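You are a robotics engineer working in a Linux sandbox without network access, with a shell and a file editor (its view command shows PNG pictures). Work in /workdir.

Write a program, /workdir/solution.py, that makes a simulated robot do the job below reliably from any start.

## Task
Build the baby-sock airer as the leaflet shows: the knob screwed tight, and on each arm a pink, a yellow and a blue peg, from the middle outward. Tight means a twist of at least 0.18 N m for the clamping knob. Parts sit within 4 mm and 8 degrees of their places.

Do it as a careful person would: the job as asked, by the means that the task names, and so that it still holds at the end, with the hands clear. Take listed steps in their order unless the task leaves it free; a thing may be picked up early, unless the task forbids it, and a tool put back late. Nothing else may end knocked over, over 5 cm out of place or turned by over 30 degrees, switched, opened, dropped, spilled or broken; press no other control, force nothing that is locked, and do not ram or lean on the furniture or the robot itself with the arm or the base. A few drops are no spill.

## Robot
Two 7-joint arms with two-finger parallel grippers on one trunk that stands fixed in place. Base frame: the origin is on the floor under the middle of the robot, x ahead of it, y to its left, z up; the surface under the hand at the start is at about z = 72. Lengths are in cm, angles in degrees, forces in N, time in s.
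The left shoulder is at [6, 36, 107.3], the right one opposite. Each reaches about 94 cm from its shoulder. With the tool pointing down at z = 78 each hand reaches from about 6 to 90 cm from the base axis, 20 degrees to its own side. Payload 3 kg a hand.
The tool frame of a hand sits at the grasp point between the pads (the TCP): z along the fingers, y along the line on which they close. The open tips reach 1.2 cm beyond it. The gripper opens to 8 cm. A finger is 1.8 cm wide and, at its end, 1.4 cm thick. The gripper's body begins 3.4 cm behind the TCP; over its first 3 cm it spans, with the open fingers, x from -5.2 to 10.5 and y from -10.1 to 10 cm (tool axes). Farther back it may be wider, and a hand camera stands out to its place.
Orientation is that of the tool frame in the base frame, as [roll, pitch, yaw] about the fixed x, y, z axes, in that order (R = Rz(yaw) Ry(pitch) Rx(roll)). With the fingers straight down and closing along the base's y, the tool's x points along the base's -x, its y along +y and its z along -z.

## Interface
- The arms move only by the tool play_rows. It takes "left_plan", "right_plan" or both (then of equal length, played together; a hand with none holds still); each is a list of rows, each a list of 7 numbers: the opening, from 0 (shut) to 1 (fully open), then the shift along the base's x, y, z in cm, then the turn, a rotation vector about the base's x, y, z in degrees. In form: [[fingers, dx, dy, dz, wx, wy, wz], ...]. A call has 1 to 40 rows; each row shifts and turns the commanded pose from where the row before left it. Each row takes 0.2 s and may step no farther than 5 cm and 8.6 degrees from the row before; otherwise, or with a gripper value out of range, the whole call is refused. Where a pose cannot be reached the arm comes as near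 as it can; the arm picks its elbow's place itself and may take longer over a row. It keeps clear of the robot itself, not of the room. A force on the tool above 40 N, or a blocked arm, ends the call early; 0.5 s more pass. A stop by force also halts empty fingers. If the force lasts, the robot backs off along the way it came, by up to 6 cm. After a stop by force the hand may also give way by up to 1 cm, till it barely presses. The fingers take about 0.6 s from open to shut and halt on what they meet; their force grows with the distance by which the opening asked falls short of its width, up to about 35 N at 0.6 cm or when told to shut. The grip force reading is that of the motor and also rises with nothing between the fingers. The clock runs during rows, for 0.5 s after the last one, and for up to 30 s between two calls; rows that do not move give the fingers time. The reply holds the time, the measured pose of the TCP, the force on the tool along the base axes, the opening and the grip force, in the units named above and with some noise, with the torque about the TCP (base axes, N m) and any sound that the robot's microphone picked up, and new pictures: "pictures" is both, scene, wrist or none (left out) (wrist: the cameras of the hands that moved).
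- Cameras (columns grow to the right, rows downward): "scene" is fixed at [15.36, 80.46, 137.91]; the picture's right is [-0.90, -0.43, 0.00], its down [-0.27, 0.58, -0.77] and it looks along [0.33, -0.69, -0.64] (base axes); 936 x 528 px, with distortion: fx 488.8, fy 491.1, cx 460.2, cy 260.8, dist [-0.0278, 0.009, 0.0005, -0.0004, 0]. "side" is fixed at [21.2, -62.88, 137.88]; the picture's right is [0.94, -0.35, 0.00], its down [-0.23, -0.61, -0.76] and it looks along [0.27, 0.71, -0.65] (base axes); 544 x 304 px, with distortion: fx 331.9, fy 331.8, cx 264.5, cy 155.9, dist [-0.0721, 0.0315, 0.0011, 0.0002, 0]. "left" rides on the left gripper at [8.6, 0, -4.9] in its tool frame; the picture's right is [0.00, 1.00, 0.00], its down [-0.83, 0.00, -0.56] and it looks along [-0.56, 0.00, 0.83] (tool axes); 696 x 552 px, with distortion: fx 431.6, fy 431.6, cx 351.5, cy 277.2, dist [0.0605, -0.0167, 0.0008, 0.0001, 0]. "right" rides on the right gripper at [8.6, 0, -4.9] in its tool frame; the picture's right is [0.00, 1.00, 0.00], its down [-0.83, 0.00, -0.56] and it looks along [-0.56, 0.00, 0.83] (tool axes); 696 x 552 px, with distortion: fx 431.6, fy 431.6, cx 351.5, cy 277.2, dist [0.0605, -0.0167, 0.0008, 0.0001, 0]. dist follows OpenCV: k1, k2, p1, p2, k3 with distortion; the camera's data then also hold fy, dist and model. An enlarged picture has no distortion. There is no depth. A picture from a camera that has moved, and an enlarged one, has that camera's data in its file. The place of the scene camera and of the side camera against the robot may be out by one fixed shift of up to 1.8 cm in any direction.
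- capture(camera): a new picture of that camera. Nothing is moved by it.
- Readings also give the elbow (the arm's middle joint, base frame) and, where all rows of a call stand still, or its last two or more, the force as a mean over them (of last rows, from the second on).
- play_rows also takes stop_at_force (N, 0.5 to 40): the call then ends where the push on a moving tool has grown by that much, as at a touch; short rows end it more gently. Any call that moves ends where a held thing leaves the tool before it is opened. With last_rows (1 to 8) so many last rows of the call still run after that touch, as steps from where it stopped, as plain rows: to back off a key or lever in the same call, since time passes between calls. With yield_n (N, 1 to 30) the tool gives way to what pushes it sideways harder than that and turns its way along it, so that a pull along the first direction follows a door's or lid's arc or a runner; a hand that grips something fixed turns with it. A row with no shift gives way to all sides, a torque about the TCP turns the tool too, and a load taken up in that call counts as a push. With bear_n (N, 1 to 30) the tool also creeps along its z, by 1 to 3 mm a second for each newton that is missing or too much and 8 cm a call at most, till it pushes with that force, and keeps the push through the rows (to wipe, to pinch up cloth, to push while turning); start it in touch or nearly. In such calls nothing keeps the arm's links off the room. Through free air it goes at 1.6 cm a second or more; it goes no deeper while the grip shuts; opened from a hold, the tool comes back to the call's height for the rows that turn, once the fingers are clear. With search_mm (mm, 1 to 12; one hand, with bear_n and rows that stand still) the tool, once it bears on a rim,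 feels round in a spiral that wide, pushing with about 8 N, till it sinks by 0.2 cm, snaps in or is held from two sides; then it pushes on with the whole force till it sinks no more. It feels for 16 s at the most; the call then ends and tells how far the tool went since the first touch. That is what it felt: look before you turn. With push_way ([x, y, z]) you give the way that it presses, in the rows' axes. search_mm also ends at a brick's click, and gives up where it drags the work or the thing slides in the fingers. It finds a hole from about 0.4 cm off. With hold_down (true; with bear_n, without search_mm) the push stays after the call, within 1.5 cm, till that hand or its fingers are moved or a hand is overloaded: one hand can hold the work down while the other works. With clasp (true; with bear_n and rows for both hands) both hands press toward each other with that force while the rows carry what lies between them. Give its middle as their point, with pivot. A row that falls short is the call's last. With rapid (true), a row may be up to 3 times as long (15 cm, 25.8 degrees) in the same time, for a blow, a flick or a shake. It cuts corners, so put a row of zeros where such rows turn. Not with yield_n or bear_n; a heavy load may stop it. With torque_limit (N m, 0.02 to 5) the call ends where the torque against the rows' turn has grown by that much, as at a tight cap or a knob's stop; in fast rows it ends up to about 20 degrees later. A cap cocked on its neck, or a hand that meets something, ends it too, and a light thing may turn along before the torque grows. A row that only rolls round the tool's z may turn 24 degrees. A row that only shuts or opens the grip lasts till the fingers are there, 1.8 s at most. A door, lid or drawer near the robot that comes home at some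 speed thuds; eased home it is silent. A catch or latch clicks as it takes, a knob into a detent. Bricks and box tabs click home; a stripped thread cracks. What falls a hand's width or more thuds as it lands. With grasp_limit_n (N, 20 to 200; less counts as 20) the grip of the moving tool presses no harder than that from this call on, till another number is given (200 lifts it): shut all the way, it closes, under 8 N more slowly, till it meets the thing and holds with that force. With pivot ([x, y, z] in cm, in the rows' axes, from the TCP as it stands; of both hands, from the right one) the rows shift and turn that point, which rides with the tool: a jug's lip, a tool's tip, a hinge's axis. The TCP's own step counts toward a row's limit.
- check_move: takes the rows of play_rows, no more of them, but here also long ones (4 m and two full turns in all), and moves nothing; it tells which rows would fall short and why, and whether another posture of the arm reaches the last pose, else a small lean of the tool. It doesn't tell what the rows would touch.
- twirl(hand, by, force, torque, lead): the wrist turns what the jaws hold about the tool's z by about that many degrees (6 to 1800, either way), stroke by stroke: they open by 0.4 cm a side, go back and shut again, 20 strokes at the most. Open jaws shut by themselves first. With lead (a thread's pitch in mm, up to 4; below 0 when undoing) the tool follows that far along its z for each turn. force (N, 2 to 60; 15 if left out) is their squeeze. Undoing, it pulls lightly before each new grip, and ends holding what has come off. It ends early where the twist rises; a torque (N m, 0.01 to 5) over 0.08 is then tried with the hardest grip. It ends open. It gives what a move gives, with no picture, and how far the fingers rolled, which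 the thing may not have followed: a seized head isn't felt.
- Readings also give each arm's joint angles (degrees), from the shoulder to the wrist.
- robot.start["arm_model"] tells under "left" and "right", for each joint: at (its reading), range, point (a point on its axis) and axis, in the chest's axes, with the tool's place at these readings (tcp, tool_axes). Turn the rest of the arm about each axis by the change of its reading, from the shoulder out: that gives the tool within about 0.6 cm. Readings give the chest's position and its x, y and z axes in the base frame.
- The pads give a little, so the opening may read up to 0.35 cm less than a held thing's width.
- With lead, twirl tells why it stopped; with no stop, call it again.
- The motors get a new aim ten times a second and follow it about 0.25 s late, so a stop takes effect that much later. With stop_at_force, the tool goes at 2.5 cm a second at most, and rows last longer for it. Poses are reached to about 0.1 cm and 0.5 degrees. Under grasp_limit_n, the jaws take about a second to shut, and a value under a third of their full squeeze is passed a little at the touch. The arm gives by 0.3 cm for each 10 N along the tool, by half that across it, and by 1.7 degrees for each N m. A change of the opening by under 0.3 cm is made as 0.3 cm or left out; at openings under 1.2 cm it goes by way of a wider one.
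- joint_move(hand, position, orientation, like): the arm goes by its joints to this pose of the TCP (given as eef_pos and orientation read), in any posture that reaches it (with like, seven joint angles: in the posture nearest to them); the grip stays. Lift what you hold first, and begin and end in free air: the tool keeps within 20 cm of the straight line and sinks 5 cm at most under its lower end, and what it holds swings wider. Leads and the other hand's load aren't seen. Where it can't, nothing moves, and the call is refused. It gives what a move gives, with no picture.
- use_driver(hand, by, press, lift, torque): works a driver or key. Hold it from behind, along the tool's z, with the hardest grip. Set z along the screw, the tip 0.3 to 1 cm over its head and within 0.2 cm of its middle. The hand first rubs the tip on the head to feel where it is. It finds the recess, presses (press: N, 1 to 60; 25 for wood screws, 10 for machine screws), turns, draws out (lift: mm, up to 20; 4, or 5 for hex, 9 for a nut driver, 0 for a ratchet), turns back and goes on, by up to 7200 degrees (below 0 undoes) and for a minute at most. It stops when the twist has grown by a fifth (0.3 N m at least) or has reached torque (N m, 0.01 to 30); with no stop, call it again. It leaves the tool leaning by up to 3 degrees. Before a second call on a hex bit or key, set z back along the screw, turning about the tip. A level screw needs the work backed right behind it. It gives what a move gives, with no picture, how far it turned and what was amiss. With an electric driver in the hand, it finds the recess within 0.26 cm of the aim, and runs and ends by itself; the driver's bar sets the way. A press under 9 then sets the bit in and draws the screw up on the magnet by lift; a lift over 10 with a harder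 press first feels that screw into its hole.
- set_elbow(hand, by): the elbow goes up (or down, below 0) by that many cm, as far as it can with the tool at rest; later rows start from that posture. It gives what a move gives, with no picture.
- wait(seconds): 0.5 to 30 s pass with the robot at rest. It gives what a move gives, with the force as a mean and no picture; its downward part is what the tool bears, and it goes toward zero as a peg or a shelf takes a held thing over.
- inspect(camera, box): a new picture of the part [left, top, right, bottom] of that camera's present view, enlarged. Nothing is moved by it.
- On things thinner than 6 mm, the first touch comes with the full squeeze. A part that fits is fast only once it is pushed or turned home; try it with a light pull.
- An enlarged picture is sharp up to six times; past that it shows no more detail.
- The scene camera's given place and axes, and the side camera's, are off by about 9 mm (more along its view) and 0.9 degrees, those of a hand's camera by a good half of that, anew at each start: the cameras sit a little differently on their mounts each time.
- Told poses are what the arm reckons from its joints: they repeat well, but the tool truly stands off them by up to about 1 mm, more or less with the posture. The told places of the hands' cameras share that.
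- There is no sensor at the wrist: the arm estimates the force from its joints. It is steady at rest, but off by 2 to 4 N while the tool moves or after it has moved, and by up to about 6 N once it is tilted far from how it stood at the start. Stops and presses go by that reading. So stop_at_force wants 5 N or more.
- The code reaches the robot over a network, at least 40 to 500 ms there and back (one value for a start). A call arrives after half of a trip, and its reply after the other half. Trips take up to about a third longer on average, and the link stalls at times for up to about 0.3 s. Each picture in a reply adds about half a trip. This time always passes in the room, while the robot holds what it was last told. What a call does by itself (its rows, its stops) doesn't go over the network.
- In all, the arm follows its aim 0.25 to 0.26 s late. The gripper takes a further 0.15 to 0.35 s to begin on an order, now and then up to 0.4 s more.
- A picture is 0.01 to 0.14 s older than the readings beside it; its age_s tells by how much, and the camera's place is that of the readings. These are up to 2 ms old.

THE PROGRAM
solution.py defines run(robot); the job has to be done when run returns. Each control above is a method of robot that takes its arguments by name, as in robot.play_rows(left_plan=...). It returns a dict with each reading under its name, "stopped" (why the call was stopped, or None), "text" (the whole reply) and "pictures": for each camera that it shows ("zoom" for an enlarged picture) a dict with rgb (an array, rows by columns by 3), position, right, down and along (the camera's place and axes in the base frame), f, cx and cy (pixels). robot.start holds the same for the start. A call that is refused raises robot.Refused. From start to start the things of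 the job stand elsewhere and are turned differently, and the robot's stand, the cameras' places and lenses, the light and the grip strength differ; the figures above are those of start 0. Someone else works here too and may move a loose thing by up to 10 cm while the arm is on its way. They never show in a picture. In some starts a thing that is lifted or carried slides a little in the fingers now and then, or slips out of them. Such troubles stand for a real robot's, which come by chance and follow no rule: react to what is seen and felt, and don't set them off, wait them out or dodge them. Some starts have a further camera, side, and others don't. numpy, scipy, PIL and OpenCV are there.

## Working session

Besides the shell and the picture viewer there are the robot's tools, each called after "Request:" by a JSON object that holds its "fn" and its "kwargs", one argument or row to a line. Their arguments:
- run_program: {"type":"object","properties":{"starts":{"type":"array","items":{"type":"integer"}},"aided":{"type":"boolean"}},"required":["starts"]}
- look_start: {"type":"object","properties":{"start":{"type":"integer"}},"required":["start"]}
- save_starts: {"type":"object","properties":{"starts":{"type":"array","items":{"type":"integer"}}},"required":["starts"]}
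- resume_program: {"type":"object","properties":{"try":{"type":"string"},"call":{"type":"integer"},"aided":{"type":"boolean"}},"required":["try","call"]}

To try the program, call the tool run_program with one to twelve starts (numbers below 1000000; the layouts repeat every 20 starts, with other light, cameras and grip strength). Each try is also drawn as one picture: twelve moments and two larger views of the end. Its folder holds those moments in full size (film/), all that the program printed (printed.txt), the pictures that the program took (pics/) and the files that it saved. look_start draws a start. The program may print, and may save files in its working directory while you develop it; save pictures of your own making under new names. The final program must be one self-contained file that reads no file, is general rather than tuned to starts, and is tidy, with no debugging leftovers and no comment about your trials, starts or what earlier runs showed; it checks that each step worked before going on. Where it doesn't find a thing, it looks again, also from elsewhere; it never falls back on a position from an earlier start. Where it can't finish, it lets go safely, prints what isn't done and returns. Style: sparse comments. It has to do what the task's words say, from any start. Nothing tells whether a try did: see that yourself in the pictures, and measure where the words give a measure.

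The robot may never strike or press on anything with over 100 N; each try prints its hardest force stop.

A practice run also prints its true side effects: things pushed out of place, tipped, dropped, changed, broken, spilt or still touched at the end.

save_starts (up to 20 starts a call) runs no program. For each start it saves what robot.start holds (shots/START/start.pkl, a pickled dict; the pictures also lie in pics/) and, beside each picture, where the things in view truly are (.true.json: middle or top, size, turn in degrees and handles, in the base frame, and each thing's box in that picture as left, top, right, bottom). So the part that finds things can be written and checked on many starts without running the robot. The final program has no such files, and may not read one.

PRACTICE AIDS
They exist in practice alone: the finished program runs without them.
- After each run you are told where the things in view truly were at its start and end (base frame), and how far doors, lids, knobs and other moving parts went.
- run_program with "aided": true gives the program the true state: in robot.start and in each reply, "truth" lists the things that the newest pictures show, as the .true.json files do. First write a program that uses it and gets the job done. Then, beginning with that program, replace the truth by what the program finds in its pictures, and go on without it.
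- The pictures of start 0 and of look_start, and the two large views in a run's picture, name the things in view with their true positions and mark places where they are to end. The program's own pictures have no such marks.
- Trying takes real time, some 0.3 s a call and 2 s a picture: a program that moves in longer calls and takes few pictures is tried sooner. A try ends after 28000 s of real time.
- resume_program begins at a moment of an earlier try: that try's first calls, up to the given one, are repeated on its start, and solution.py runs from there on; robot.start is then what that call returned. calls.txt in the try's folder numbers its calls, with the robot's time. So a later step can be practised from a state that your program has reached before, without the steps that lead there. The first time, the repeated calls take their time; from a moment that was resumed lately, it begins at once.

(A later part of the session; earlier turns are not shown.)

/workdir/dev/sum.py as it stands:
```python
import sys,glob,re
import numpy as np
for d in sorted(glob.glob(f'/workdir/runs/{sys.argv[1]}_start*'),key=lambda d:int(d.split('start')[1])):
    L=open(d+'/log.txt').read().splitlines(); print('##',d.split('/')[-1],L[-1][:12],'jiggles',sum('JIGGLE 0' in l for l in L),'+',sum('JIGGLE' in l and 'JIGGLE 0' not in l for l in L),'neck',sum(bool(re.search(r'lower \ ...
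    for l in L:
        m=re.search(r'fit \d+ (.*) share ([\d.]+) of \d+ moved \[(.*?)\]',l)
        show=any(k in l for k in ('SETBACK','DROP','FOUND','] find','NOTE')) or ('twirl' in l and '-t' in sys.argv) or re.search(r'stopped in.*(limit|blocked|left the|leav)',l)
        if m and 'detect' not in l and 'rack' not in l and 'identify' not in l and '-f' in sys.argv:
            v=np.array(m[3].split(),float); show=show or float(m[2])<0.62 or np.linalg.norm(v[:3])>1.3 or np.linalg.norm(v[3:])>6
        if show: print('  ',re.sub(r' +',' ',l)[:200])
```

Request:
{"fn": "run_program", "kwargs": {
  "starts": [21,23,25,26,27,28,32,35,36,37,38,42]
}}

```text
start 21: the program ran to its end; ended at 720 s after 275 calls; force stops 0; side effects: none; picture: runs/035_start21/film.png
truly, at the start (base frame, cm): weighted airer foot middle [49.7, 7.1, 74.3], turned 63.0 degrees; drip dish middle [52.5, 42.9, 73.4], turned -91.0 degrees; square mast middle [38.4, 31.1, 80.8], turned -91.0 degrees; square hub middle [38.7, 45.6, 73.6], turned 112.0 degrees; airer arm middle [54.6, -18.2, 74.4], turned -4.0 degrees; pink hanging peg middle [37.1, -24.1, 76.4], turned -94.0 degrees; yellow hanging peg middle [42.9, -20.5, 76.4], turned -94.0 degrees; blue hanging peg middle [37.6, -16.1, 76.4], turned -94.0 degrees; airer arm middle [54.2, -24.2, 74.4], turned -4.0 degrees; pink hanging peg middle [36.3, -36.1, 76.4], turned -94.0 degrees; yellow hanging peg middle [42.1, -32.5, 76.4], turned -94.0 degrees; blue hanging peg middle [36.8, -28.1, 76.4], turned -94.0 degrees; airer arm middle [53.9, -30.2, 74.4], turned -4.0 degrees; pink hanging peg middle [42.6, -24.5, 76.4], turned -94.0 degrees; yellow hanging peg middle [37.3, -20.1, 76.4], turned -94.0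 degrees; blue hanging peg middle [43.1, -16.5, 76.4], turned -94.0 degrees
truly, at the end (base frame, cm): weighted airer foot middle [49.7, 7.1, 74.3], turned 63.0 degrees; drip dish middle [49.7, 7.1, 74.5], turned -119.0 degrees; square mast middle [49.7, 7.2, 81.9], turned -117.0 degrees; square hub middle [49.6, 7.2, 86.8], turned 62.0 degrees; airer arm middle [46.2, 0.4, 87.4], turned -117.0 degrees; pink hanging peg middle [54.5, 4.5, 86.6], turned -28.0 degrees; yellow hanging peg middle [42.7, -20.5, 76.4], turned -94.0 degrees; blue hanging peg middle [37.4, -16.1, 76.4], turned -94.0 degrees; airer arm middle [56.3, 3.6, 87.4], turned -28.0 degrees; pink hanging peg middle [47.1, 2.1, 86.6], turned -118.0 degrees; yellow hanging peg middle [42.0, -32.4, 76.4], turned -94.0 degrees; blue hanging peg middle [36.6, -28.1, 76.4], turned -94.0 degrees; airer arm middle [43.0, 10.7, 87.4], turned 152.0 degrees; pink hanging peg middle [52.2, 12.1, 86.6], turned -118.0 degrees; yellow hanging peg middle [37.1, -20.1, 76.4], turned -94.0 degrees; blue hanging peg middle [43.0, -16.5, 76.4], turned -94.0 degrees
Not finished: dev stop. Still to be fitted: 4 x yellow peg, 4 x blue peg.
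real time 1584

start 23: the program ran to its end; ended at 869 s after 335 calls; force stops 0; side effects: none; picture: runs/035_start23/film.png
truly, at the start (base frame, cm): weighted airer foot middle [50.2, 8.2, 74.3], turned 162.0 degrees; drip dish middle [51.4, 44.0, 73.4], turned -89.0 degrees; square mast middle [37.8, 31.7, 80.8], turned -89.0 degrees; square hub middle [36.2, 47.0, 73.6], turned 104.0 degrees; airer arm middle [51.4, -12.0, 74.4], turned 1.0 degrees; pink hanging peg middle [34.4, -19.2, 76.4], turned -89.0 degrees; yellow hanging peg middle [39.9, -15.1, 76.4], turned -89.0 degrees; blue hanging peg middle [34.3, -11.2, 76.4], turned -89.0 degrees; airer arm middle [51.5, -18.0, 74.4], turned 1.0 degrees; pink hanging peg middle [34.5, -31.2, 76.4], turned -89.0 degrees; yellow hanging peg middle [40.1, -27.1, 76.4], turned -89.0 degrees; blue hanging peg middle [34.4, -23.2, 76.4], turned -89.0 degrees; airer arm middle [51.6, -24.0, 74.4], turned 1.0 degrees; pink hanging peg middle [40.0, -19.1, 76.4], turned -89.0 degrees; yellow hanging peg middle [34.3, -15.2, 76.4], turned -89.0 degrees; blue hanging peg middle [39.9, -11.1, 76.4], turned -89.0 degrees
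truly, at the end (base frame, cm): weighted airer foot middle [50.2, 8.2, 74.3], turned 162.0 degrees; drip dish middle [50.2, 8.2, 74.5], turned -152.0 degrees; square mast middle [50.2, 8.2, 81.9], turned -109.0 degrees; square hub middle [50.2, 8.2, 86.8], turned 70.0 degrees; airer arm middle [47.6, 1.1, 87.4], turned -110.0 degrees; pink hanging peg middle [52.1, 13.5, 86.6], turned -110.0 degrees; blue hanging peg middle [34.3, -11.2, 76.4], turned -89.0 degrees; airer arm middle [52.8, 15.3, 87.4], turned 70.0 degrees; pink hanging peg middle [55.4, 6.3, 86.6], turned -20.0 degrees; yellow hanging peg middle [40.1, -27.1, 76.4], turned -89.0 degrees; airer arm middle [57.3, 5.6, 87.4], turned -20.0 degrees; pink hanging peg middle [48.2, 2.9, 86.6], turned -110.0 degrees; airer arm middle [43.1, 10.9, 87.4], turned 159.0 degrees; pink hanging peg middle [45.0, 10.2, 86.6], turned -21.0 degrees; yellow hanging peg middle [34.5, -27.2, 76.4], turned -89.0 degrees; blue hanging peg middle [40.0, -23.1, 76.4], turned -89.0 degrees
Not finished: dev stop. Still to be fitted: 4 x yellow peg, 4 x blue peg.
real time 1855

start 25: the program ran to its end; ended at 712 s after 263 calls; force stops 0; side effects: none; picture: runs/035_start25/film.png
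truly, at the start (base frame, cm): weighted airer foot middle [49.2, 8.3, 74.3], turned 83.0 degrees; drip dish middle [51.9, 46.5, 73.4], turned -93.0 degrees; square mast middle [37.3, 35.3, 80.8], turned -93.0 degrees; square hub middle [38.9, 52.7, 73.6], turned 166.0 degrees; airer arm middle [52.0, -11.0, 74.4], turned 4.0 degrees; pink hanging peg middle [35.4, -19.1, 76.4], turned -86.0 degrees; yellow hanging peg middle [40.7, -14.8, 76.4], turned -86.0 degrees; blue hanging peg middle [34.9, -11.1, 76.4], turned -86.0 degrees; airer arm middle [52.4, -17.0, 74.4], turned 4.0 degrees; pink hanging peg middle [36.2, -31.1, 76.4], turned -86.0 degrees; yellow hanging peg middle [41.5, -26.7, 76.4], turned -86.0 degrees; blue hanging peg middle [35.7, -23.1, 76.4], turned -86.0 degrees; airer arm middle [52.9, -22.9, 74.4], turned 4.0 degrees; pink hanging peg middle [41.0, -18.7, 76.4], turned -86.0 degrees; yellow hanging peg middle [35.1, -15.1, 76.4], turned -86.0 degrees; blue hanging peg middle [40.4, -10.8, 76.4], turned -86.0 degrees
truly, at the end (base frame, cm): weighted airer foot middle [49.2, 8.3, 74.3], turned 83.0 degrees; drip dish middle [49.3, 8.2, 74.5], turned -145.0 degrees; square mast middle [49.2, 8.3, 81.9], turned -97.0 degrees; square hub middle [49.2, 8.3, 86.8], turned 83.0 degrees; airer arm middle [48.3, 0.8, 87.4], turned -97.0 degrees; pink hanging peg middle [49.9, 13.9, 86.6], turned -97.0 degrees; yellow hanging peg middle [40.7, -14.8, 76.4], turned -86.0 degrees; blue hanging peg middle [34.8, -11.1, 76.4], turned -86.0 degrees; airer arm middle [50.2, 15.8, 87.4], turned 83.0 degrees; pink hanging peg middle [43.6, 9.0, 86.6], turned -6.0 degrees; yellow hanging peg middle [41.5, -26.7, 76.4], turned -86.0 degrees; blue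 hanging peg middle [35.7, -23.1, 76.4], turned -86.0 degrees; airer arm middle [56.7, 7.3, 87.4], turned -7.0 degrees; pink hanging peg middle [48.5, 2.7, 86.6], turned -98.0 degrees; yellow hanging peg middle [35.1, -15.1, 76.4], turned -86.0 degrees; blue hanging peg middle [40.4, -10.8, 76.4], turned -86.0 degrees
Not finished: dev stop. Still to be fitted: 4 x yellow peg, 4 x blue peg.
real time 1557

start 26: the program ran to its end; ended at 643 s after 240 calls; force stops 0; side effects: none; picture: runs/035_start26/film.png
truly, at the start (base frame, cm): weighted airer foot middle [52.5, -0.6, 74.3], turned -157.0 degrees; drip dish middle [56.9, 43.7, 73.4], turned -90.0 degrees; square mast middle [43.0, 31.7, 80.8], turned -90.0 degrees; square hub middle [43.3, 42.8, 73.6], turned 81.0 degrees; airer arm middle [60.9, -17.9, 74.4], turned -4.0 degrees; pink hanging peg middle [43.2, -23.6, 76.4], turned -94.0 degrees; yellow hanging peg middle [49.1, -20.0, 76.4], turned -94.0 degrees; blue hanging peg middle [43.9, -15.6, 76.4], turned -94.0 degrees; airer arm middle [60.4, -23.9, 74.4], turned -4.0 degrees; pink hanging peg middle [42.3, -35.5, 76.4], turned -94.0 degrees; yellow hanging peg middle [48.2, -32.0, 76.4], turned -94.0 degrees; blue hanging peg middle [42.9, -27.6, 76.4], turned -94.0 degrees; airer arm middle [60.0, -29.9, 74.4], turned -4.0 degrees; pink hanging peg middle [48.8, -24.0, 76.4], turned -94.0 degrees; yellow hanging peg middle [43.6, -19.6, 76.4], turned -94.0 degrees; blue hanging peg middle [49.5, -16.0, 76.4], turned -94.0 degrees
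truly, at the end (base frame, cm): weighted airer foot middle [52.5, -0.6, 74.3], turned -157.0 degrees; drip dish middle [52.6, -0.6, 74.5], turned -160.0 degrees; square mast middle [52.5, -0.6, 81.9], turned -157.0 degrees; square hub middle [52.4, -0.6, 86.8], turned 22.0 degrees; airer arm middle [55.2, -7.6, 87.4], turned -68.0 degrees; pink hanging peg middle [50.4, 4.6, 86.6], turned -68.0 degrees; yellow hanging peg middle [49.2, -20.0, 76.4], turned -95.0 degrees; blue hanging peg middle [44.0, -15.6, 76.4], turned -95.0 degrees; airer arm middle [59.5, 2.2, 87.4], turned 22.0 degrees; pink hanging peg middle [54.5, -5.9, 86.6], turned -68.0 degrees; yellow hanging peg middle [48.2, -32.0, 76.4], turned -94.0 degrees; blue hanging peg middle [43.1, -27.6, 76.4], turned -95.0 degrees; airer arm middle [49.7, 6.4, 87.4], turned 111.0 degrees; pink hanging peg middle [50.4, -33.0, 73.4], turned 100.0 degrees; yellow hanging peg middle [43.7, -19.6, 76.4], turned -94.0 degrees; blue hanging peg middle [49.6, -16.1, 76.4], turned -94.0 degrees
Not finished: no hand can take the pink peg to its place. Still to be fitted: 1 x pink peg, 4 x yellow peg, 4 x blue peg.
real time 1374

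start 27: the program ran to its end; ended at 750 s after 296 calls; force stops 0; side effects: none; picture: runs/035_start27/film.png
truly, at the start (base frame, cm): weighted airer foot middle [47.7, 11.4, 74.3], turned 52.0 degrees; drip dish middle [52.1, 43.5, 73.4], turned -91.0 degrees; square mast middle [38.0, 31.8, 80.8], turned -91.0 degrees; square hub middle [37.3, 39.2, 73.6], turned -129.0 degrees; airer arm middle [54.8, -12.0, 74.4], turned -1.0 degrees; pink hanging peg middle [37.5, -18.8, 76.4], turned -91.0 degrees; yellow hanging peg middle [43.2, -14.8, 76.4], turned -91.0 degrees; blue hanging peg middle [37.6, -10.8, 76.4], turned -91.0 degrees; airer arm middle [54.7, -18.0, 74.4], turned -1.0 degrees; pink hanging peg middle [37.4, -30.8, 76.4], turned -91.0 degrees; yellow hanging peg middle [43.0, -26.8, 76.4], turned -91.0 degrees; blue hanging peg middle [37.5, -22.8, 76.4], turned -91.0 degrees; airer arm middle [54.6, -24.0, 74.4], turned -1.0 degrees; pink hanging peg middle [43.1, -18.8, 76.4], turned -91.0 degrees; yellow hanging peg middle [37.6, -14.8, 76.4], turned -91.0 degrees; blue hanging peg middle [43.2, -10.8, 76.4], turned -91.0 degrees
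truly, at the end (base frame, cm): weighted airer foot middle [47.7, 11.4, 74.3], turned 51.0 degrees; drip dish middle [47.7, 11.4, 74.5], turned -160.0 degrees; square mast middle [47.7, 11.4, 81.9], turned -128.0 degrees; square hub middle [47.7, 11.4, 86.8], turned -130.0 degrees; airer arm middle [42.8, 5.6, 87.4], turned -130.0 degrees; pink hanging peg middle [44.1, 7.1, 86.6], turned -130.0 degrees; yellow hanging peg middle [43.2, -14.8, 76.4], turned -91.0 degrees; blue hanging peg middle [37.6, -10.8, 76.4], turned -91.0 degrees; airer arm middle [52.6, 17.2, 87.4], turned 50.0 degrees; pink hanging peg middle [43.4, 15.1, 86.6], turned -40.0 degrees; yellow hanging peg middle [43.0, -26.8, 76.4], turned -91.0 degrees; blue hanging peg middle [37.5, -22.8, 76.4], turned -91.0 degrees; airer arm middle [53.5, 6.5, 87.4], turned -40.0 degrees; pink hanging peg middle [51.3, 15.7, 86.6], turned -130.0 degrees; yellow hanging peg middle [37.6, -14.8, 76.4], turned -91.0 degrees; blue hanging peg middle [43.2, -10.8, 76.4], turned -91.0 degrees
Not finished: dev stop. Still to be fitted: 4 x yellow peg, 4 x blue peg.
real time 1560

start 28: the program ran to its end; ended at 683 s after 253 calls; force stops 0; side effects: none; picture: runs/035_start28/film.png
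truly, at the start (base frame, cm): weighted airer foot middle [40.8, 6.8, 74.3], turned -45.0 degrees; drip dish middle [46.4, 38.9, 73.4], turned -87.0 degrees; square mast middle [33.1, 26.2, 80.8], turned -87.0 degrees; square hub middle [32.4, 41.0, 73.6], turned 43.0 degrees; airer arm middle [49.4, -17.5, 74.4], turned 0.0 degrees; pink hanging peg middle [32.2, -24.5, 76.4], turned -90.0 degrees; yellow hanging peg middle [37.8, -20.5, 76.4], turned -90.0 degrees; blue hanging peg middle [32.2, -16.5, 76.4], turned -90.0 degrees; airer arm middle [49.4, -23.5, 74.4], turned 0.0 degrees; pink hanging peg middle [32.2, -36.5, 76.4], turned -90.0 degrees; yellow hanging peg middle [37.8, -32.5, 76.4], turned -90.0 degrees; blue hanging peg middle [32.2, -28.5, 76.4], turned -90.0 degrees; airer arm middle [49.4, -29.5, 74.4], turned 0.0 degrees; pink hanging peg middle [37.8, -24.5, 76.4], turned -90.0 degrees; yellow hanging peg middle [32.2, -20.5, 76.4], turned -90.0 degrees; blue hanging peg middle [37.8, -16.5, 76.4], turned -90.0 degrees
truly, at the end (base frame, cm): weighted airer foot middle [40.9, 6.7, 74.3], turned -49.0 degrees; drip dish middle [40.9, 6.7, 74.5], turned -136.0 degrees; square mast middle [40.9, 6.7, 81.9], turned -49.0 degrees; square hub middle [40.9, 6.7, 86.8], turned -49.0 degrees; airer arm middle [35.2, 1.8, 87.4], turned -139.0 degrees; pink hanging peg middle [36.7, 3.1, 86.6], turned -140.0 degrees; yellow hanging peg middle [37.8, -20.5, 76.4], turned -90.0 degrees; blue hanging peg middle [32.2, -16.5, 76.4], turned -90.0 degrees; airer arm middle [45.8, 1.0, 87.4], turned -50.0 degrees; pink hanging peg middle [44.5, 2.5, 86.6], turned -50.0 degrees; yellow hanging peg middle [37.8, -32.5, 76.4], turned -90.0 degrees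; blue hanging peg middle [32.2, -28.5, 76.4], turned -90.0 degrees; airer arm middle [46.6, 11.7, 87.4], turned 41.0 degrees; pink hanging peg middle [37.2, 11.0, 86.6], turned -49.0 degrees; yellow hanging peg middle [32.2, -20.5, 76.4], turned -90.0 degrees; blue hanging peg middle [37.8, -16.5, 76.4], turned -90.0 degrees
Not finished: dev stop. Still to be fitted: 4 x yellow peg, 4 x blue peg.
real time 1486

start 32: the program ran to its end; ended at 707 s after 280 calls; force stops 0; side effects: none; picture: runs/035_start32/film.png
truly, at the start (base frame, cm): weighted airer foot middle [52.0, 13.2, 74.3], turned -154.0 degrees; drip dish middle [52.0, 44.4, 73.4], turned -90.0 degrees; square mast middle [38.0, 32.5, 80.8], turned -90.0 degrees; square hub middle [37.0, 48.1, 73.6], turned -125.0 degrees; airer arm middle [52.5, -10.2, 74.4], turned 8.0 degrees; pink hanging peg middle [36.5, -19.5, 76.4], turned -82.0 degrees; yellow hanging peg middle [41.5, -14.7, 76.4], turned -82.0 degrees; blue hanging peg middle [35.4, -11.5, 76.4], turned -82.0 degrees; airer arm middle [53.3, -16.2, 74.4], turned 8.0 degrees; pink hanging peg middle [38.1, -31.3, 76.4], turned -82.0 degrees; yellow hanging peg middle [43.1, -26.6, 76.4], turned -82.0 degrees; blue hanging peg middle [37.0, -23.4, 76.4], turned -82.0 degrees; airer arm middle [54.1, -22.1, 74.4], turned 8.0 degrees; pink hanging peg middle [42.0, -18.7, 76.4], turned -82.0 degrees; yellow hanging peg middle [35.9, -15.5, 76.4], turned -82.0 degrees; blue hanging peg middle [41.0, -10.8, 76.4], turned -82.0 degrees
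truly, at the end (base frame, cm): weighted airer foot middle [52.0, 13.2, 74.3], turned -153.0 degrees; drip dish middle [52.1, 13.2, 74.5], turned -158.0 degrees; square mast middle [52.0, 13.3, 81.9], turned -63.0 degrees; square hub middle [52.0, 13.3, 86.8], turned -154.0 degrees; airer arm middle [55.3, 6.5, 87.4], turned -64.0 degrees; pink hanging peg middle [49.5, 18.3, 86.6], turned -64.0 degrees; yellow hanging peg middle [41.5, -14.8, 76.4], turned -82.0 degrees; blue hanging peg middle [35.4, -11.5, 76.4], turned -83.0 degrees; airer arm middle [58.7, 16.6, 87.4], turned 26.0 degrees; pink hanging peg middle [57.0, 15.7, 86.6], turned 26.0 degrees; yellow hanging peg middle [43.0, -26.6, 76.4], turned -82.0 degrees; blue hanging peg middle [37.0, -23.4, 76.4], turned -82.0 degrees; airer arm middle [45.2, 9.9, 87.4], turned -154.0 degrees; pink hanging peg middle [54.4, 8.2, 86.6], turned -64.0 degrees; yellow hanging peg middle [35.9, -15.5, 76.4], turned -83.0 degrees; blue hanging peg middle [40.9, -10.8, 76.4], turned -82.0 degrees
Not finished: dev stop. Still to be fitted: 4 x yellow peg, 4 x blue peg.
real time 1518

start 35: the program ran to its end; ended at 874 s after 344 calls; force stops 0; side effects: none; picture: runs/035_start35/film.png
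truly, at the start (base frame, cm): weighted airer foot middle [51.9, 12.5, 74.3], turned 105.0 degrees; drip dish middle [56.3, 44.9, 73.4], turned -86.0 degrees; square mast middle [43.3, 31.9, 80.8], turned -86.0 degrees; square hub middle [42.3, 44.4, 73.6], turned -86.0 degrees; airer arm middle [59.8, -13.0, 74.4], turned -6.0 degrees; pink hanging peg middle [42.0, -18.2, 76.4], turned -96.0 degrees; yellow hanging peg middle [48.0, -14.8, 76.4], turned -96.0 degrees; blue hanging peg middle [42.9, -10.2, 76.4], turned -96.0 degrees; airer arm middle [59.2, -19.0, 74.4], turned -6.0 degrees; pink hanging peg middle [40.8, -30.1, 76.4], turned -96.0 degrees; yellow hanging peg middle [46.8, -26.7, 76.4], turned -96.0 degrees; blue hanging peg middle [41.6, -22.1, 76.4], turned -96.0 degrees; airer arm middle [58.6, -24.9, 74.4], turned -6.0 degrees; pink hanging peg middle [47.6, -18.8, 76.4], turned -96.0 degrees; yellow hanging peg middle [42.5, -14.2, 76.4], turned -96.0 degrees; blue hanging peg middle [48.5, -10.8, 76.4], turned -96.0 degrees
truly, at the end (base frame, cm): weighted airer foot middle [51.9, 12.5, 74.3], turned 104.0 degrees; drip dish middle [51.9, 12.5, 74.5], turned -116.0 degrees; square mast middle [51.9, 12.5, 81.9], turned -76.0 degrees; square hub middle [52.0, 12.6, 86.8], turned -166.0 degrees; airer arm middle [59.3, 14.4, 87.4], turned 14.0 degrees; pink hanging peg middle [50.6, 18.0, 86.6], turned -76.0 degrees; yellow hanging peg middle [48.0, -14.8, 76.4], turned -96.0 degrees; blue hanging peg middle [42.9, -10.2, 76.4], turned -96.0 degrees; airer arm middle [53.6, 5.2, 87.4], turned -78.0 degrees; pink hanging peg middle [57.4, 14.0, 86.6], turned 14.0 degrees; yellow hanging peg middle [46.8, -26.7, 76.4], turned -96.0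 degrees; blue hanging peg middle [41.6, -22.1, 76.4], turned -96.0 degrees; airer arm middle [50.1, 19.9, 87.4], turned 105.0 degrees; pink hanging peg middle [53.2, 7.1, 86.7], turned -80.0 degrees; yellow hanging peg middle [42.5, -14.2, 76.4], turned -96.0 degrees; blue hanging peg middle [48.5, -10.8, 76.4], turned -96.0 degrees
Not finished: dev stop. Still to be fitted: 4 x yellow peg, 4 x blue peg.
real time 1989

start 36: the program ran to its end; ended at 822 s after 306 calls; force stops 0; side effects: none; picture: runs/035_start36/film.png
truly, at the start (base frame, cm): weighted airer foot middle [49.0, 14.6, 74.3], turned 116.0 degrees; drip dish middle [52.2, 46.2, 73.4], turned -91.0 degrees; square mast middle [38.1, 34.4, 80.8], turned -91.0 degrees; square hub middle [37.9, 42.9, 73.6], turned -4.0 degrees; airer arm middle [51.9, -11.7, 74.4], turned -1.0 degrees; pink hanging peg middle [34.6, -18.4, 76.4], turned -91.0 degrees; yellow hanging peg middle [40.3, -14.5, 76.4], turned -91.0 degrees; blue hanging peg middle [34.8, -10.4, 76.4], turned -91.0 degrees; airer arm middle [51.8, -17.7, 74.4], turned -1.0 degrees; pink hanging peg middle [34.5, -30.4, 76.4], turned -91.0 degrees; yellow hanging peg middle [40.1, -26.5, 76.4], turned -91.0 degrees; blue hanging peg middle [34.6, -22.4, 76.4], turned -91.0 degrees; airer arm middle [51.7, -23.7, 74.4], turned -1.0 degrees; pink hanging peg middle [40.2, -18.5, 76.4], turned -91.0 degrees; yellow hanging peg middle [34.7, -14.4, 76.4], turned -91.0 degrees; blue hanging peg middle [40.4, -10.5, 76.4], turned -91.0 degrees
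truly, at the end (base frame, cm): weighted airer foot middle [48.9, 14.6, 74.3], turned 115.0 degrees; drip dish middle [48.9, 14.5, 74.5], turned -111.0 degrees; square mast middle [48.9, 14.6, 81.9], turned 25.0 degrees; square hub middle [48.9, 14.6, 86.8], turned -66.0 degrees; airer arm middle [51.9, 7.6, 87.4], turned -67.0 degrees; pink hanging peg middle [43.7, 12.3, 86.6], turned -156.0 degrees; yellow hanging peg middle [40.3, -14.5, 76.4], turned -91.0 degrees; blue hanging peg middle [34.8, -10.4, 76.4], turned -91.0 degrees; airer arm middle [55.8, 17.8, 87.4], turned 25.0 degrees; pink hanging peg middle [46.7, 19.8, 86.6], turned -67.0 degrees; yellow hanging peg middle [40.1, -26.5, 76.4], turned -91.0 degrees; blue hanging peg middle [34.6, -22.4, 76.4], turned -91.0 degrees; airer arm middle [45.9, 21.5, 87.4], turned 114.0 degrees; pink hanging peg middle [51.1, 9.4, 86.6], turned -67.0 degrees; yellow hanging peg middle [34.7, -14.4, 76.4], turned -91.0 degrees; blue hanging peg middle [40.4, -10.5, 76.4], turned -91.0 degrees
Not finished: dev stop. Still to be fitted: 4 x yellow peg, 4 x blue peg.
real time 1904

start 37: the program ran to its end; ended at 923 s after 317 calls; force stops 0; side effects: none; picture: runs/035_start37/film.png
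truly, at the start (base frame, cm): weighted airer foot middle [48.8, 6.8, 74.3], turned 67.0 degrees; drip dish middle [53.0, 45.0, 73.4], turned -90.0 degrees; square mast middle [39.1, 33.0, 80.8], turned -90.0 degrees; square hub middle [37.7, 49.5, 73.6], turned -66.0 degrees; airer arm middle [53.4, -13.0, 74.4], turned 1.0 degrees; pink hanging peg middle [36.4, -20.4, 76.4], turned -89.0 degrees; yellow hanging peg middle [41.9, -16.3, 76.4], turned -89.0 degrees; blue hanging peg middle [36.2, -12.4, 76.4], turned -89.0 degrees; airer arm middle [53.5, -19.0, 74.4], turned 1.0 degrees; pink hanging peg middle [36.7, -32.4, 76.4], turned -89.0 degrees; yellow hanging peg middle [42.2, -28.3, 76.4], turned -89.0 degrees; blue hanging peg middle [36.5, -24.4, 76.4], turned -89.0 degrees; airer arm middle [53.7, -25.0, 74.4], turned 1.0 degrees; pink hanging peg middle [42.0, -20.3, 76.4], turned -89.0 degrees; yellow hanging peg middle [36.3, -16.4, 76.4], turned -89.0 degrees; blue hanging peg middle [41.8, -12.3, 76.4], turned -89.0 degrees
truly, at the end (base frame, cm): weighted airer foot middle [48.8, 6.8, 74.3], turned 67.0 degrees; drip dish middle [48.8, 6.8, 74.5], turned -121.0 degrees; square mast middle [48.8, 6.8, 81.9], turned -114.0 degrees; square hub middle [48.8, 6.8, 86.8], turned -114.0 degrees; airer arm middle [41.9, 9.9, 87.4], turned 155.0 degrees; pink hanging peg middle [51.1, 11.9, 86.6], turned -114.0 degrees; yellow hanging peg middle [41.9, -16.3, 76.4], turned -89.0 degrees; blue hanging peg middle [36.2, -12.5, 76.4], turned -89.0 degrees; airer arm middle [55.7, 3.7, 87.4], turned -24.0 degrees; pink hanging peg middle [53.9, 4.5, 86.6], turned -26.0 degrees; yellow hanging peg middle [42.2, -28.3, 76.4], turned -89.0 degrees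; blue hanging peg middle [36.5, -24.4, 76.4], turned -89.0 degrees; airer arm middle [51.9, 13.7, 87.4], turned 66.0 degrees; pink hanging peg middle [46.5, 1.7, 86.6], turned -114.0 degrees; yellow hanging peg middle [36.3, -16.4, 76.4], turned -89.0 degrees; blue hanging peg middle [41.8, -12.3, 76.4], turned -89.0 degrees
Not finished: dev stop. Still to be fitted: 4 x yellow peg, 4 x blue peg.
real time 2096

start 38: the program ran to its end; ended at 424 s after 149 calls; force stops 0; side effects: none; picture: runs/035_start38/film.png
truly, at the start (base frame, cm): weighted airer foot middle [55.4, 25.8, 74.3], turned -34.0 degrees; drip dish middle [57.0, 55.1, 73.4], turned -92.0 degrees; square mast middle [42.8, 43.5, 80.8], turned -92.0 degrees; square hub middle [42.8, 59.3, 73.6], turned -3.0 degrees; airer arm middle [58.8, -0.1, 74.4], turned 4.0 degrees; pink hanging peg middle [42.1, -8.2, 76.4], turned -86.0 degrees; yellow hanging peg middle [47.5, -3.8, 76.4], turned -86.0 degrees; blue hanging peg middle [41.6, -0.2, 76.4], turned -86.0 degrees; airer arm middle [59.2, -6.1, 74.4], turned 4.0 degrees; pink hanging peg middle [42.9, -20.2, 76.4], turned -86.0 degrees; yellow hanging peg middle [48.2, -15.8, 76.4], turned -86.0 degrees; blue hanging peg middle [42.4, -12.2, 76.4], turned -86.0 degrees; airer arm middle [59.6, -12.1, 74.4], turned 4.0 degrees; pink hanging peg middle [47.7, -7.8, 76.4], turned -86.0 degrees; yellow hanging peg middle [41.9, -4.2, 76.4], turned -86.0 degrees; blue hanging peg middle [47.2, 0.2, 76.4], turned -86.0 degrees
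truly, at the end (base frame, cm): weighted airer foot middle [55.4, 25.8, 74.3], turned -34.0 degrees; drip dish middle [55.4, 25.7, 74.5], turned -127.0 degrees; square mast middle [55.6, 25.8, 82.0], turned -124.0 degrees; square hub middle [55.7, 25.8, 86.9], turned -34.0 degrees; airer arm middle [62.0, 21.6, 87.0], turned -34.0 degrees; pink hanging peg middle [42.1, -8.2, 76.4], turned -86.0 degrees; yellow hanging peg middle [47.5, -3.8, 76.4], turned -86.0 degrees; blue hanging peg middle [41.6, -0.2, 76.4], turned -86.0 degrees; airer arm middle [59.2, -6.0, 74.4], turned 3.0 degrees; pink hanging peg middle [42.9, -20.2, 76.4], turned -86.0 degrees; yellow hanging peg middle [48.2, -15.8, 76.4], turned -86.0 degrees; blue hanging peg middle [42.4, -12.2, 76.4], turned -86.0 degrees; airer arm middle [60.0, -8.9, 74.4], turned 3.0 degrees; pink hanging peg middle [47.7, -7.8, 76.4], turned -86.0 degrees; yellow hanging peg middle [41.9, -4.2, 76.4], turned -86.0 degrees; blue hanging peg middle [47.2, 0.2, 76.4], turned -86.0 degrees
Not finished: no hand can take the arm to its place. Still to be fitted: 2 x arm, 1 x knob, 4 x pink peg, 4 x yellow peg, 4 x blue peg.
real time 889

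start 42: the program ran to its end; ended at 754 s after 251 calls; force stops 0; side effects: none; picture: runs/035_start42/film.png
truly, at the start (base frame, cm): weighted airer foot middle [45.8, -2.9, 74.3], turned 129.0 degrees; drip dish middle [46.3, 36.5, 73.4], turned -84.0 degrees; square mast middle [33.7, 23.1, 80.8], turned -84.0 degrees; square hub middle [32.3, 35.5, 73.6], turned -84.0 degrees; airer arm middle [49.5, -22.9, 74.4], turned -2.0 degrees; pink hanging peg middle [32.1, -29.3, 76.4], turned -92.0 degrees; yellow hanging peg middle [37.8, -25.5, 76.4], turned -92.0 degrees; blue hanging peg middle [32.4, -21.3, 76.4], turned -92.0 degrees; airer arm middle [49.3, -28.9, 74.4], turned -2.0 degrees; pink hanging peg middle [31.6, -41.3, 76.4], turned -92.0 degrees; yellow hanging peg middle [37.4, -37.5, 76.4], turned -92.0 degrees; blue hanging peg middle [31.9, -33.3, 76.4], turned -92.0 degrees; airer arm middle [49.0, -34.9, 74.4], turned -2.0 degrees; pink hanging peg middle [37.7, -29.5, 76.4], turned -92.0 degrees; yellow hanging peg middle [32.2, -25.3, 76.4], turned -92.0 degrees; blue hanging peg middle [38.0, -21.5, 76.4], turned -92.0 degrees
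truly, at the end (base frame, cm): weighted airer foot middle [45.7, -2.9, 74.3], turned 127.0 degrees; drip dish middle [45.8, -2.9, 74.5], turned -139.0 degrees; square mast middle [45.7, -2.9, 81.9], turned -53.0 degrees; square hub middle [45.7, -2.9, 86.8], turned -143.0 degrees; airer arm middle [50.2, -9.0, 87.4], turned -54.0 degrees; pink hanging peg middle [42.4, 1.6, 86.6], turned -53.0 degrees; yellow hanging peg middle [37.8, -25.5, 76.4], turned -92.0 degrees; blue hanging peg middle [32.4, -21.3, 76.4], turned -92.0 degrees; airer arm middle [39.7, -7.4, 87.4], turned -143.0 degrees; pink hanging peg middle [41.3, -6.3, 86.6], turned 37.0 degrees; yellow hanging peg middle [37.4, -37.5, 76.4], turned -92.0 degrees; blue hanging peg middle [31.9, -33.3, 76.4], turned -92.0 degrees; airer arm middle [51.8, 1.6, 87.4], turned 37.0 degrees; pink hanging peg middle [49.0, -7.4, 86.6], turned -53.0 degrees; yellow hanging peg middle [32.2, -25.3, 76.4], turned -92.0 degrees; blue hanging peg middle [38.0, -21.5, 76.4], turned -92.0 degrees
Not finished: dev stop. Still to be fitted: 4 x yellow peg, 4 x blue peg.
real time 1707
```

```bash
cd /workdir && python3 dev/sum.py 035 2>/dev/null | grep -v "NOTE width\|  find \|] find \|left the fingers\|NOTE meet\|taker miss\|dev stop\|NOTE airer" | cut -c1-150
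```

```text
## 035_start21 [275 720]    jiggles 2 + 1 neck 7
   [32 65] NOTE inject stud 0.68
   [33 66] SETBACK the mast slipped in the fingers
   [43 94] FOUND mast [38.3 31.15 80.84] tilt 0 yaw 89
   [77 152] NOTE inject arm 0.05 [ 54.54 -19.58 90.81]
   [81 157] DROP arm [ 54.56 -19.52 90.79]
   [87 193] FOUND arm [ 56.04 -23.69 76.32] tilt 180 yaw 5
   [87 193] NOTE pinch right [2.8 0. 0. ] [-0.21 0. 0.98] 12
   [148 303] SETBACK the arm is not where it was
   [154 338] FOUND arm [ 54.76 -17.56 74.38] tilt 1 yaw 1
   [184 397] NOTE inject knob 0.05 [55.93 27.91 92.15]
   [188 402] DROP knob [55.93 27.86 92.16]
   [194 410] FOUND knob [55.88 27.91 73.86] tilt 11 yaw -1
## 035_start23 [335 869]    jiggles 3 + 0 neck 7
   [27 69] NOTE inject mast 0 [37.76 31.69 85.83]
   [31 74] DROP mast [37.75 31.68 85.81]
   [37 94] FOUND mast [37.74 31.71 80.84] tilt 0 yaw 2
   [89 186] NOTE inject arm 0.1 [ 51.68 -14.24 94.71]
   [93 191] DROP arm [ 51.66 -14.13 94.71]
   [100 234] FOUND arm [ 49.87 -16.85 73.85] tilt 16 yaw 12
   [162 344] NOTE inject knob 0.1 [55.06 28.16 92.18]
   [166 349] DROP knob [55.07 28.18 92.17]
   [172 359] FOUND knob [54.74 33.04 74.03] tilt 150 yaw -178
   [172 359] NOTE pinch left [-0.18 -0.1 -0.61] [0.35 0.2 0.91] 6
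   [180 379] SETBACK the knob sits badly in the fingers
   [190 400] FOUND knob [54.54 32.73 74.01] tilt 151 yaw 155
   [190 400] NOTE pinch left [-0.2 0.05 -0.61] [ 0.39 -0.11 0.91] 10
   [198 421] SETBACK the knob sits badly in the fingers
   [209 444] FOUND knob [54.35 32.19 74.03] tilt 152 yaw 151
   [209 444] NOTE pinch left [-0.2 -0.05 -0.61] [0.39 0.11 0.91] 13
   [217 462] SETBACK the knob sits badly in the fingers
   [228 484] FOUND knob [54.34 31.98 73.99] tilt 152 yaw -180
   [228 484] NOTE pinch left [-0.25 0.15 -0.55] [ 0.51 -0.29 0.81] 15
   [279 760] NOTE inject pink peg 0.02 [ 40.4 -18.06 94. ]
   [283 765] DROP pink peg [ 40.41 -18.05 93.97]
   [289 775] FOUND pink peg [ 40.45 -18.15 82.16] tilt 0 yaw 99
## 035_start25 [263 712]    jiggles 2 + 0 neck 6
   [28 71] NOTE inject mast 0.3 [41.63 25.31 86.28]
   [32 75] DROP mast [41.62 25.32 86.27]
   [42 112] SETBACK the left hand did not get there (out of reach)
   [48 132] FOUND mast [41.74 25.47 80.38] tilt 0 yaw 118
   [115 245] NOTE inject arm 0.05 [ 53.41 -18.72 92.79]
   [119 250] DROP arm [ 53.42 -18.71 92.82]
   [125 287] FOUND arm [ 52.64 -18.65 74.46] tilt 0 yaw 2
   [164 359] NOTE inject knob 0.12 [54.49 29.7 92.28]
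   [168 364] DROP knob [54.52 29.7 92.29]
   [174 373] FOUND knob [54.64 24.55 73.56] tilt 107 yaw 90
   [174 373] NOTE pinch left [-0.36 -0.1 -0.48] [0.72 0.19 0.67] 25
## 035_start26 [240 643]    jiggles 1 + 0 neck 5
   [29 82] NOTE inject mast 0.08 [44.07 27.7 85.97]
   [33 86] DROP mast [44.11 27.74 85.99]
   [39 106] FOUND mast [43.61 32.46 75.37] tilt 90 yaw 124
   [39 106] NOTE pinch left [-0.5 0. 8.05] [ 0.99 0. -0.1 ] 6
   [130 267] NOTE inject arm 0.15 [ 57.29 -31.05 94.72]
   [134 271] DROP arm [ 57.3 -31.03 94.73]
   [140 308] FOUND arm [ 58.04 -31.12 73.74] tilt 17 yaw 31
   [228 621] NOTE inject pink peg 0.02 [ 49.83 -20.82 95.93]
   [232 625] DROP pink peg [ 49.82 -20.84 95.93]
   [238 634] FOUND pink peg [ 50.24 -33.01 73.27] tilt 84 yaw 104
   [238 634] NOTE Not finished: no hand can take the pink peg to its place
## 035_start27 [296 750]    jiggles 2 + 2 neck 8
   [16 40] NOTE inject dish 0.2 [50.8 34.31 87.71]
   [20 46] DROP dish [50.84 34.28 87.74]
   [26 54] FOUND dish [50.79 34.38 74.63] tilt 11 yaw 1
   [59 110] NOTE inject hub 0.3 [41.01 29.14 92.47]
   [63 116] DROP hub [41.01 29.16 92.47]
   [69 125] FOUND hub [43.06 25.62 73.86] tilt 12 yaw 20
   [89 162] NOTE inject arm 0.02 [ 54. -10.86 94.75]
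   [93 167] DROP arm [ 54.01 -10.86 94.74]
   [100 210] FOUND arm [ 53.08 -10.61 73.81] tilt 69 yaw -10
   [118 247] NOTE pinch right [ 8.85 -0.49 0.49] [-0.21 0.98 -0. ] 20
   [123 260] SETBACK the fingers did not get round the arm (stopped in row 5 (right hand): the force on the tool changed by as much as was asked; the 
   [123 260] NOTE pinch left [ 8.75 -0.85 0.49] [ 0. 1. -0.] 15
   [194 394] NOTE inject knob 0.2 [54. 25.82 92.32]
   [198 398] DROP knob [54.03 25.79 92.29]
   [204 407] FOUND knob [54.28 25.66 74.01] tilt 13 yaw 0
   [216 495] NOTE afresh [ 11.4 4.2 18.9 140.2 -2.6 35.9 -186.4]
## 035_start28 [253 682]    jiggles 2 + 0 neck 6
   [27 60] NOTE inject mast 0 [33.01 26.32 85.76]
   [31 65] DROP mast [33.01 26.31 85.78]
   [37 89] FOUND mast [33.14 26.18 80.82] tilt 0 yaw 3
   [90 183] NOTE inject arm 0.03 [ 49.08 -24.86 94.73]
   [94 188] DROP arm [ 48.98 -24.85 94.72]
   [100 225] FOUND arm [ 47.65 -28.54 73.9 ] tilt 17 yaw -22
   [104 238] SETBACK the fingers did not get round the arm (stopped in row 10 (right hand): the force on the tool changed by as much as was asked; the
   [183 531] NOTE inject pink peg 0.15 [ 34.17 -19.97 92.35]
   [187 536] DROP pink peg [ 34.19 -19.95 92.35]
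   [194 552] FOUND pink peg [ 34.12 -19.96 82.21] tilt 0 yaw 67
## 035_start32 [280 707]    jiggles 0 + 0 neck 4
   [16 42] . play_ l 11 [52.58 28.36 81.85] F [-0.7 1.2 0.6] w 0.0 q [ 23 17 -12 142 10 22 -66] stopped in row 4 (left hand): the held thing left the 
   [17 43] DROP dish [52.55 28.51 80.99]
   [23 51] FOUND dish [52.35 39.02 74.54] tilt 9 yaw 1
   [55 107] NOTE inject hub 0.2 [40.65 39.43 92.29]
   [59 112] DROP hub [40.67 39.41 92.27]
   [65 121] FOUND hub [40.7 39.44 73.52] tilt 0 yaw 48
   [135 239] NOTE inject arm 0.02 [ 54.48 -24.83 94.77]
   [139 243] DROP arm [ 54.48 -24.75 94.75]
   [145 280] FOUND arm [ 54.16 -25.1 74.44] tilt 0 yaw 14
   [174 332] NOTE inject knob 0.15 [55.55 28.5 92.17]
   [178 338] DROP knob [55.61 28.53 92.15]
   [184 346] FOUND knob [53.59 32.29 74.05] tilt 107 yaw -71
   [184 346] NOTE pinch left [-0.74 0. -0.57] [ 0.87 -0. 0.5 ] 18
   [189 361] . play_ l 3 [52.58 31.65 76.71] F [0.5 1.7 1.5] w 2.9 q [ 22 30 -24 146 -44 -17 -77] stopped in row 3 (left hand): the held thing left th
   [190 362] . play_ l 1 [52.55 31.61 76.84] F [0.4 1.3 1.5] w 0.0 q [ 22 30 -24 146 -44 -16 -77] stopped in row 1 (left hand): the held thing left th
   [190 362] DROP knob [53.64 32.5 75.4 ]
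   [196 371] FOUND knob [54.72 32.94 74.09] tilt 107 yaw -130
   [196 371] NOTE pinch left [-0.74 0. -0.58] [0.87 0. 0.5 ] 18
## 035_start35 [344 874]    jiggles 4 + 2 neck 7
   [31 67] NOTE inject stud 0.67
   [32 68] SETBACK the mast slipped in the fingers
   [42 98] FOUND mast [43.18 32.02 80.85] tilt 0 yaw 3
   [108 209] NOTE inject arm 0.02 [ 58.78 -16.44 89.09]
   [112 214] DROP arm [ 58.75 -16.33 89.06]
   [118 251] FOUND arm [ 58.77 -16.33 74.39] tilt 0 yaw -14
   [162 325] NOTE inject knob 0.1 [59.73 28.94 92.09]
   [166 330] DROP knob [59.73 28.94 92.08]
   [172 339] FOUND knob [59.52 33.1 73.45] tilt 179 yaw 179
   [172 339] NOTE pinch left [-0.05 0.09 -0.64] [ 0.1 -0.18 0.98] 11
   [180 358] SETBACK the knob sits badly in the fingers
   [190 380] FOUND knob [59.01 33.28 73.49] tilt 180 yaw 179
   [190 380] NOTE pinch left [ 0.03 -0.1 -0.64] [-0.05 0.2 0.98] 12
   [198 399] SETBACK the knob sits badly in the fingers
   [208 419] FOUND knob [59.09 33.21 73.45] tilt 179 yaw 179
   [208 419] NOTE pinch left [ 0.07 -0.07 -0.64] [-0.15 0.15 0.98] 11
   [216 438] SETBACK the knob sits badly in the fingers
   [226 459] FOUND knob [59. 33.13 73.52] tilt 180 yaw -32
   [226 459] NOTE pinch left [ 0.1 -0.03 -0.64] [-0.2 0.05 0.98] 12
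   [237 483] SETBACK the knob sits badly in the fingers
   [247 502] FOUND knob [58.99 33.05 73.45] tilt 179 yaw -91
   [247 502] NOTE pinch left [-0.07 -0.07 -0.64] [0.15 0.15 0.98] 11
## 035_start36 [306 822]    jiggles 2 + 0 neck 6
   [28 70] NOTE inject mast 0.2 [40.18 30.24 86.07]
   [32 75] DROP mast [40.17 30.27 86.05]
   [38 100] FOUND mast [42.83 39.43 73.63] tilt 88 yaw 40
   [38 100] NOTE pinch left [-0.85 0. 5.09] [ 0.99 0. -0.1 ] 5
   [104 233] NOTE inject arm 0.2 [52.65 -8.83 94.69]
   [108 238] DROP arm [52.72 -8.9 94.73]
   [114 275] FOUND arm [51.13 -4.33 72.55] tilt 10 yaw 1
   [181 411] NOTE inject knob 0.2 [54.78 29.96 92.17]
   [185 416] DROP knob [54.78 29.97 92.18]
   [191 426] FOUND knob [54.85 34.43 74.05] tilt 148 yaw -179
   [191 426] NOTE pinch left [-0.32 -0.19 -0.48] [0.64 0.37 0.67] 16
   [212 479] NOTE caught knob
## 035_start37 [317 923]    jiggles 1 + 0 neck 5
   [16 56] NOTE inject dish 0.1 [52.5 40.71 87.71]
   [20 62] DROP dish [52.49 40.68 87.67]
   [26 72] FOUND dish [52.5 40.7 73.47] tilt 1 yaw 60
   [69 158] NOTE inject arm 0.1 [ 53.26 -14.81 94.73]
   [73 164] DROP arm [ 53.27 -14.82 94.75]
   [80 209] FOUND arm [ 53.64 -17.36 74.39] tilt 1 yaw -17
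   [82 219] SETBACK the arm is not where it was
   [88 261] FOUND arm [ 51.41 -22.89 73.97] tilt 18 yaw 2
   [125 339] SETBACK the fingers did not get round the arm (stopped in row 8 (right hand): the force on the tool changed by as much as was asked; the 
   [169 450] SETBACK the arm does not go in
   [183 510] FOUND arm [ 53.42 -13.05 74.35] tilt 0 yaw 1
   [223 591] NOTE inject knob 0.07 [56.03 28.75 92.26]
   [227 596] DROP knob [55.95 28.7 92.25]
   [233 608] FOUND knob [55.97 28.69 74.18] tilt 1 yaw 32
   [246 695] NOTE afresh [ 3.3 10.2 30.7 133.4 -8.6 38.1 -184. ]
## 035_start38 [149 424]    jiggles 0 + 0 neck 2
   [29 79] NOTE inject mast 0 [42.8 43.52 85.86]
   [33 85] DROP mast [42.82 43.52 85.85]
   [39 106] FOUND mast [42.81 43.53 80.86] tilt 0 yaw 176
   [59 145] NOTE inject hub 0.15 [45.85 50.89 92.32]
   [63 151] DROP hub [45.92 50.94 92.31]
   [69 162] FOUND hub [46.04 50.92 73.59] tilt 1 yaw 11
   [104 231] NOTE inject arm 0.08 [59.53 -7.72 94.75]
   [108 238] DROP arm [59.61 -7.66 94.74]
   [115 282] FOUND arm [59.99 -8.86 74.36] tilt 1 yaw 3
   [119 308] SETBACK the arm is not where it was
   [129 354] FOUND arm [ 60.16 -15.06 74.42] tilt 0 yaw -2
   [147 401] NOTE Not finished: no hand can take the arm to its place
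## 035_start42 [251 754]    jiggles 3 + 0 neck 7
   [28 76] NOTE inject mast 0.25 [37.26 15.78 86.24]
   [32 83] DROP mast [37.22 15.67 86.16]
   [38 105] FOUND mast [37.25 15.73 80.36] tilt 0 yaw 15
   [104 233] NOTE inject arm 0.1 [ 48.23 -24.89 94.65]
   [108 239] DROP arm [ 48.23 -24.87 94.66]
   [114 279] FOUND arm [ 48.31 -25.01 73.62] tilt 15 yaw 26
   [155 374] NOTE inject knob 0.02 [51.77 24.2 91.99]
   [159 380] DROP knob [51.82 24.23 91.98]
   [168 397] FOUND knob [52.73 13.15 73.1 ] tilt 0 yaw 96
```

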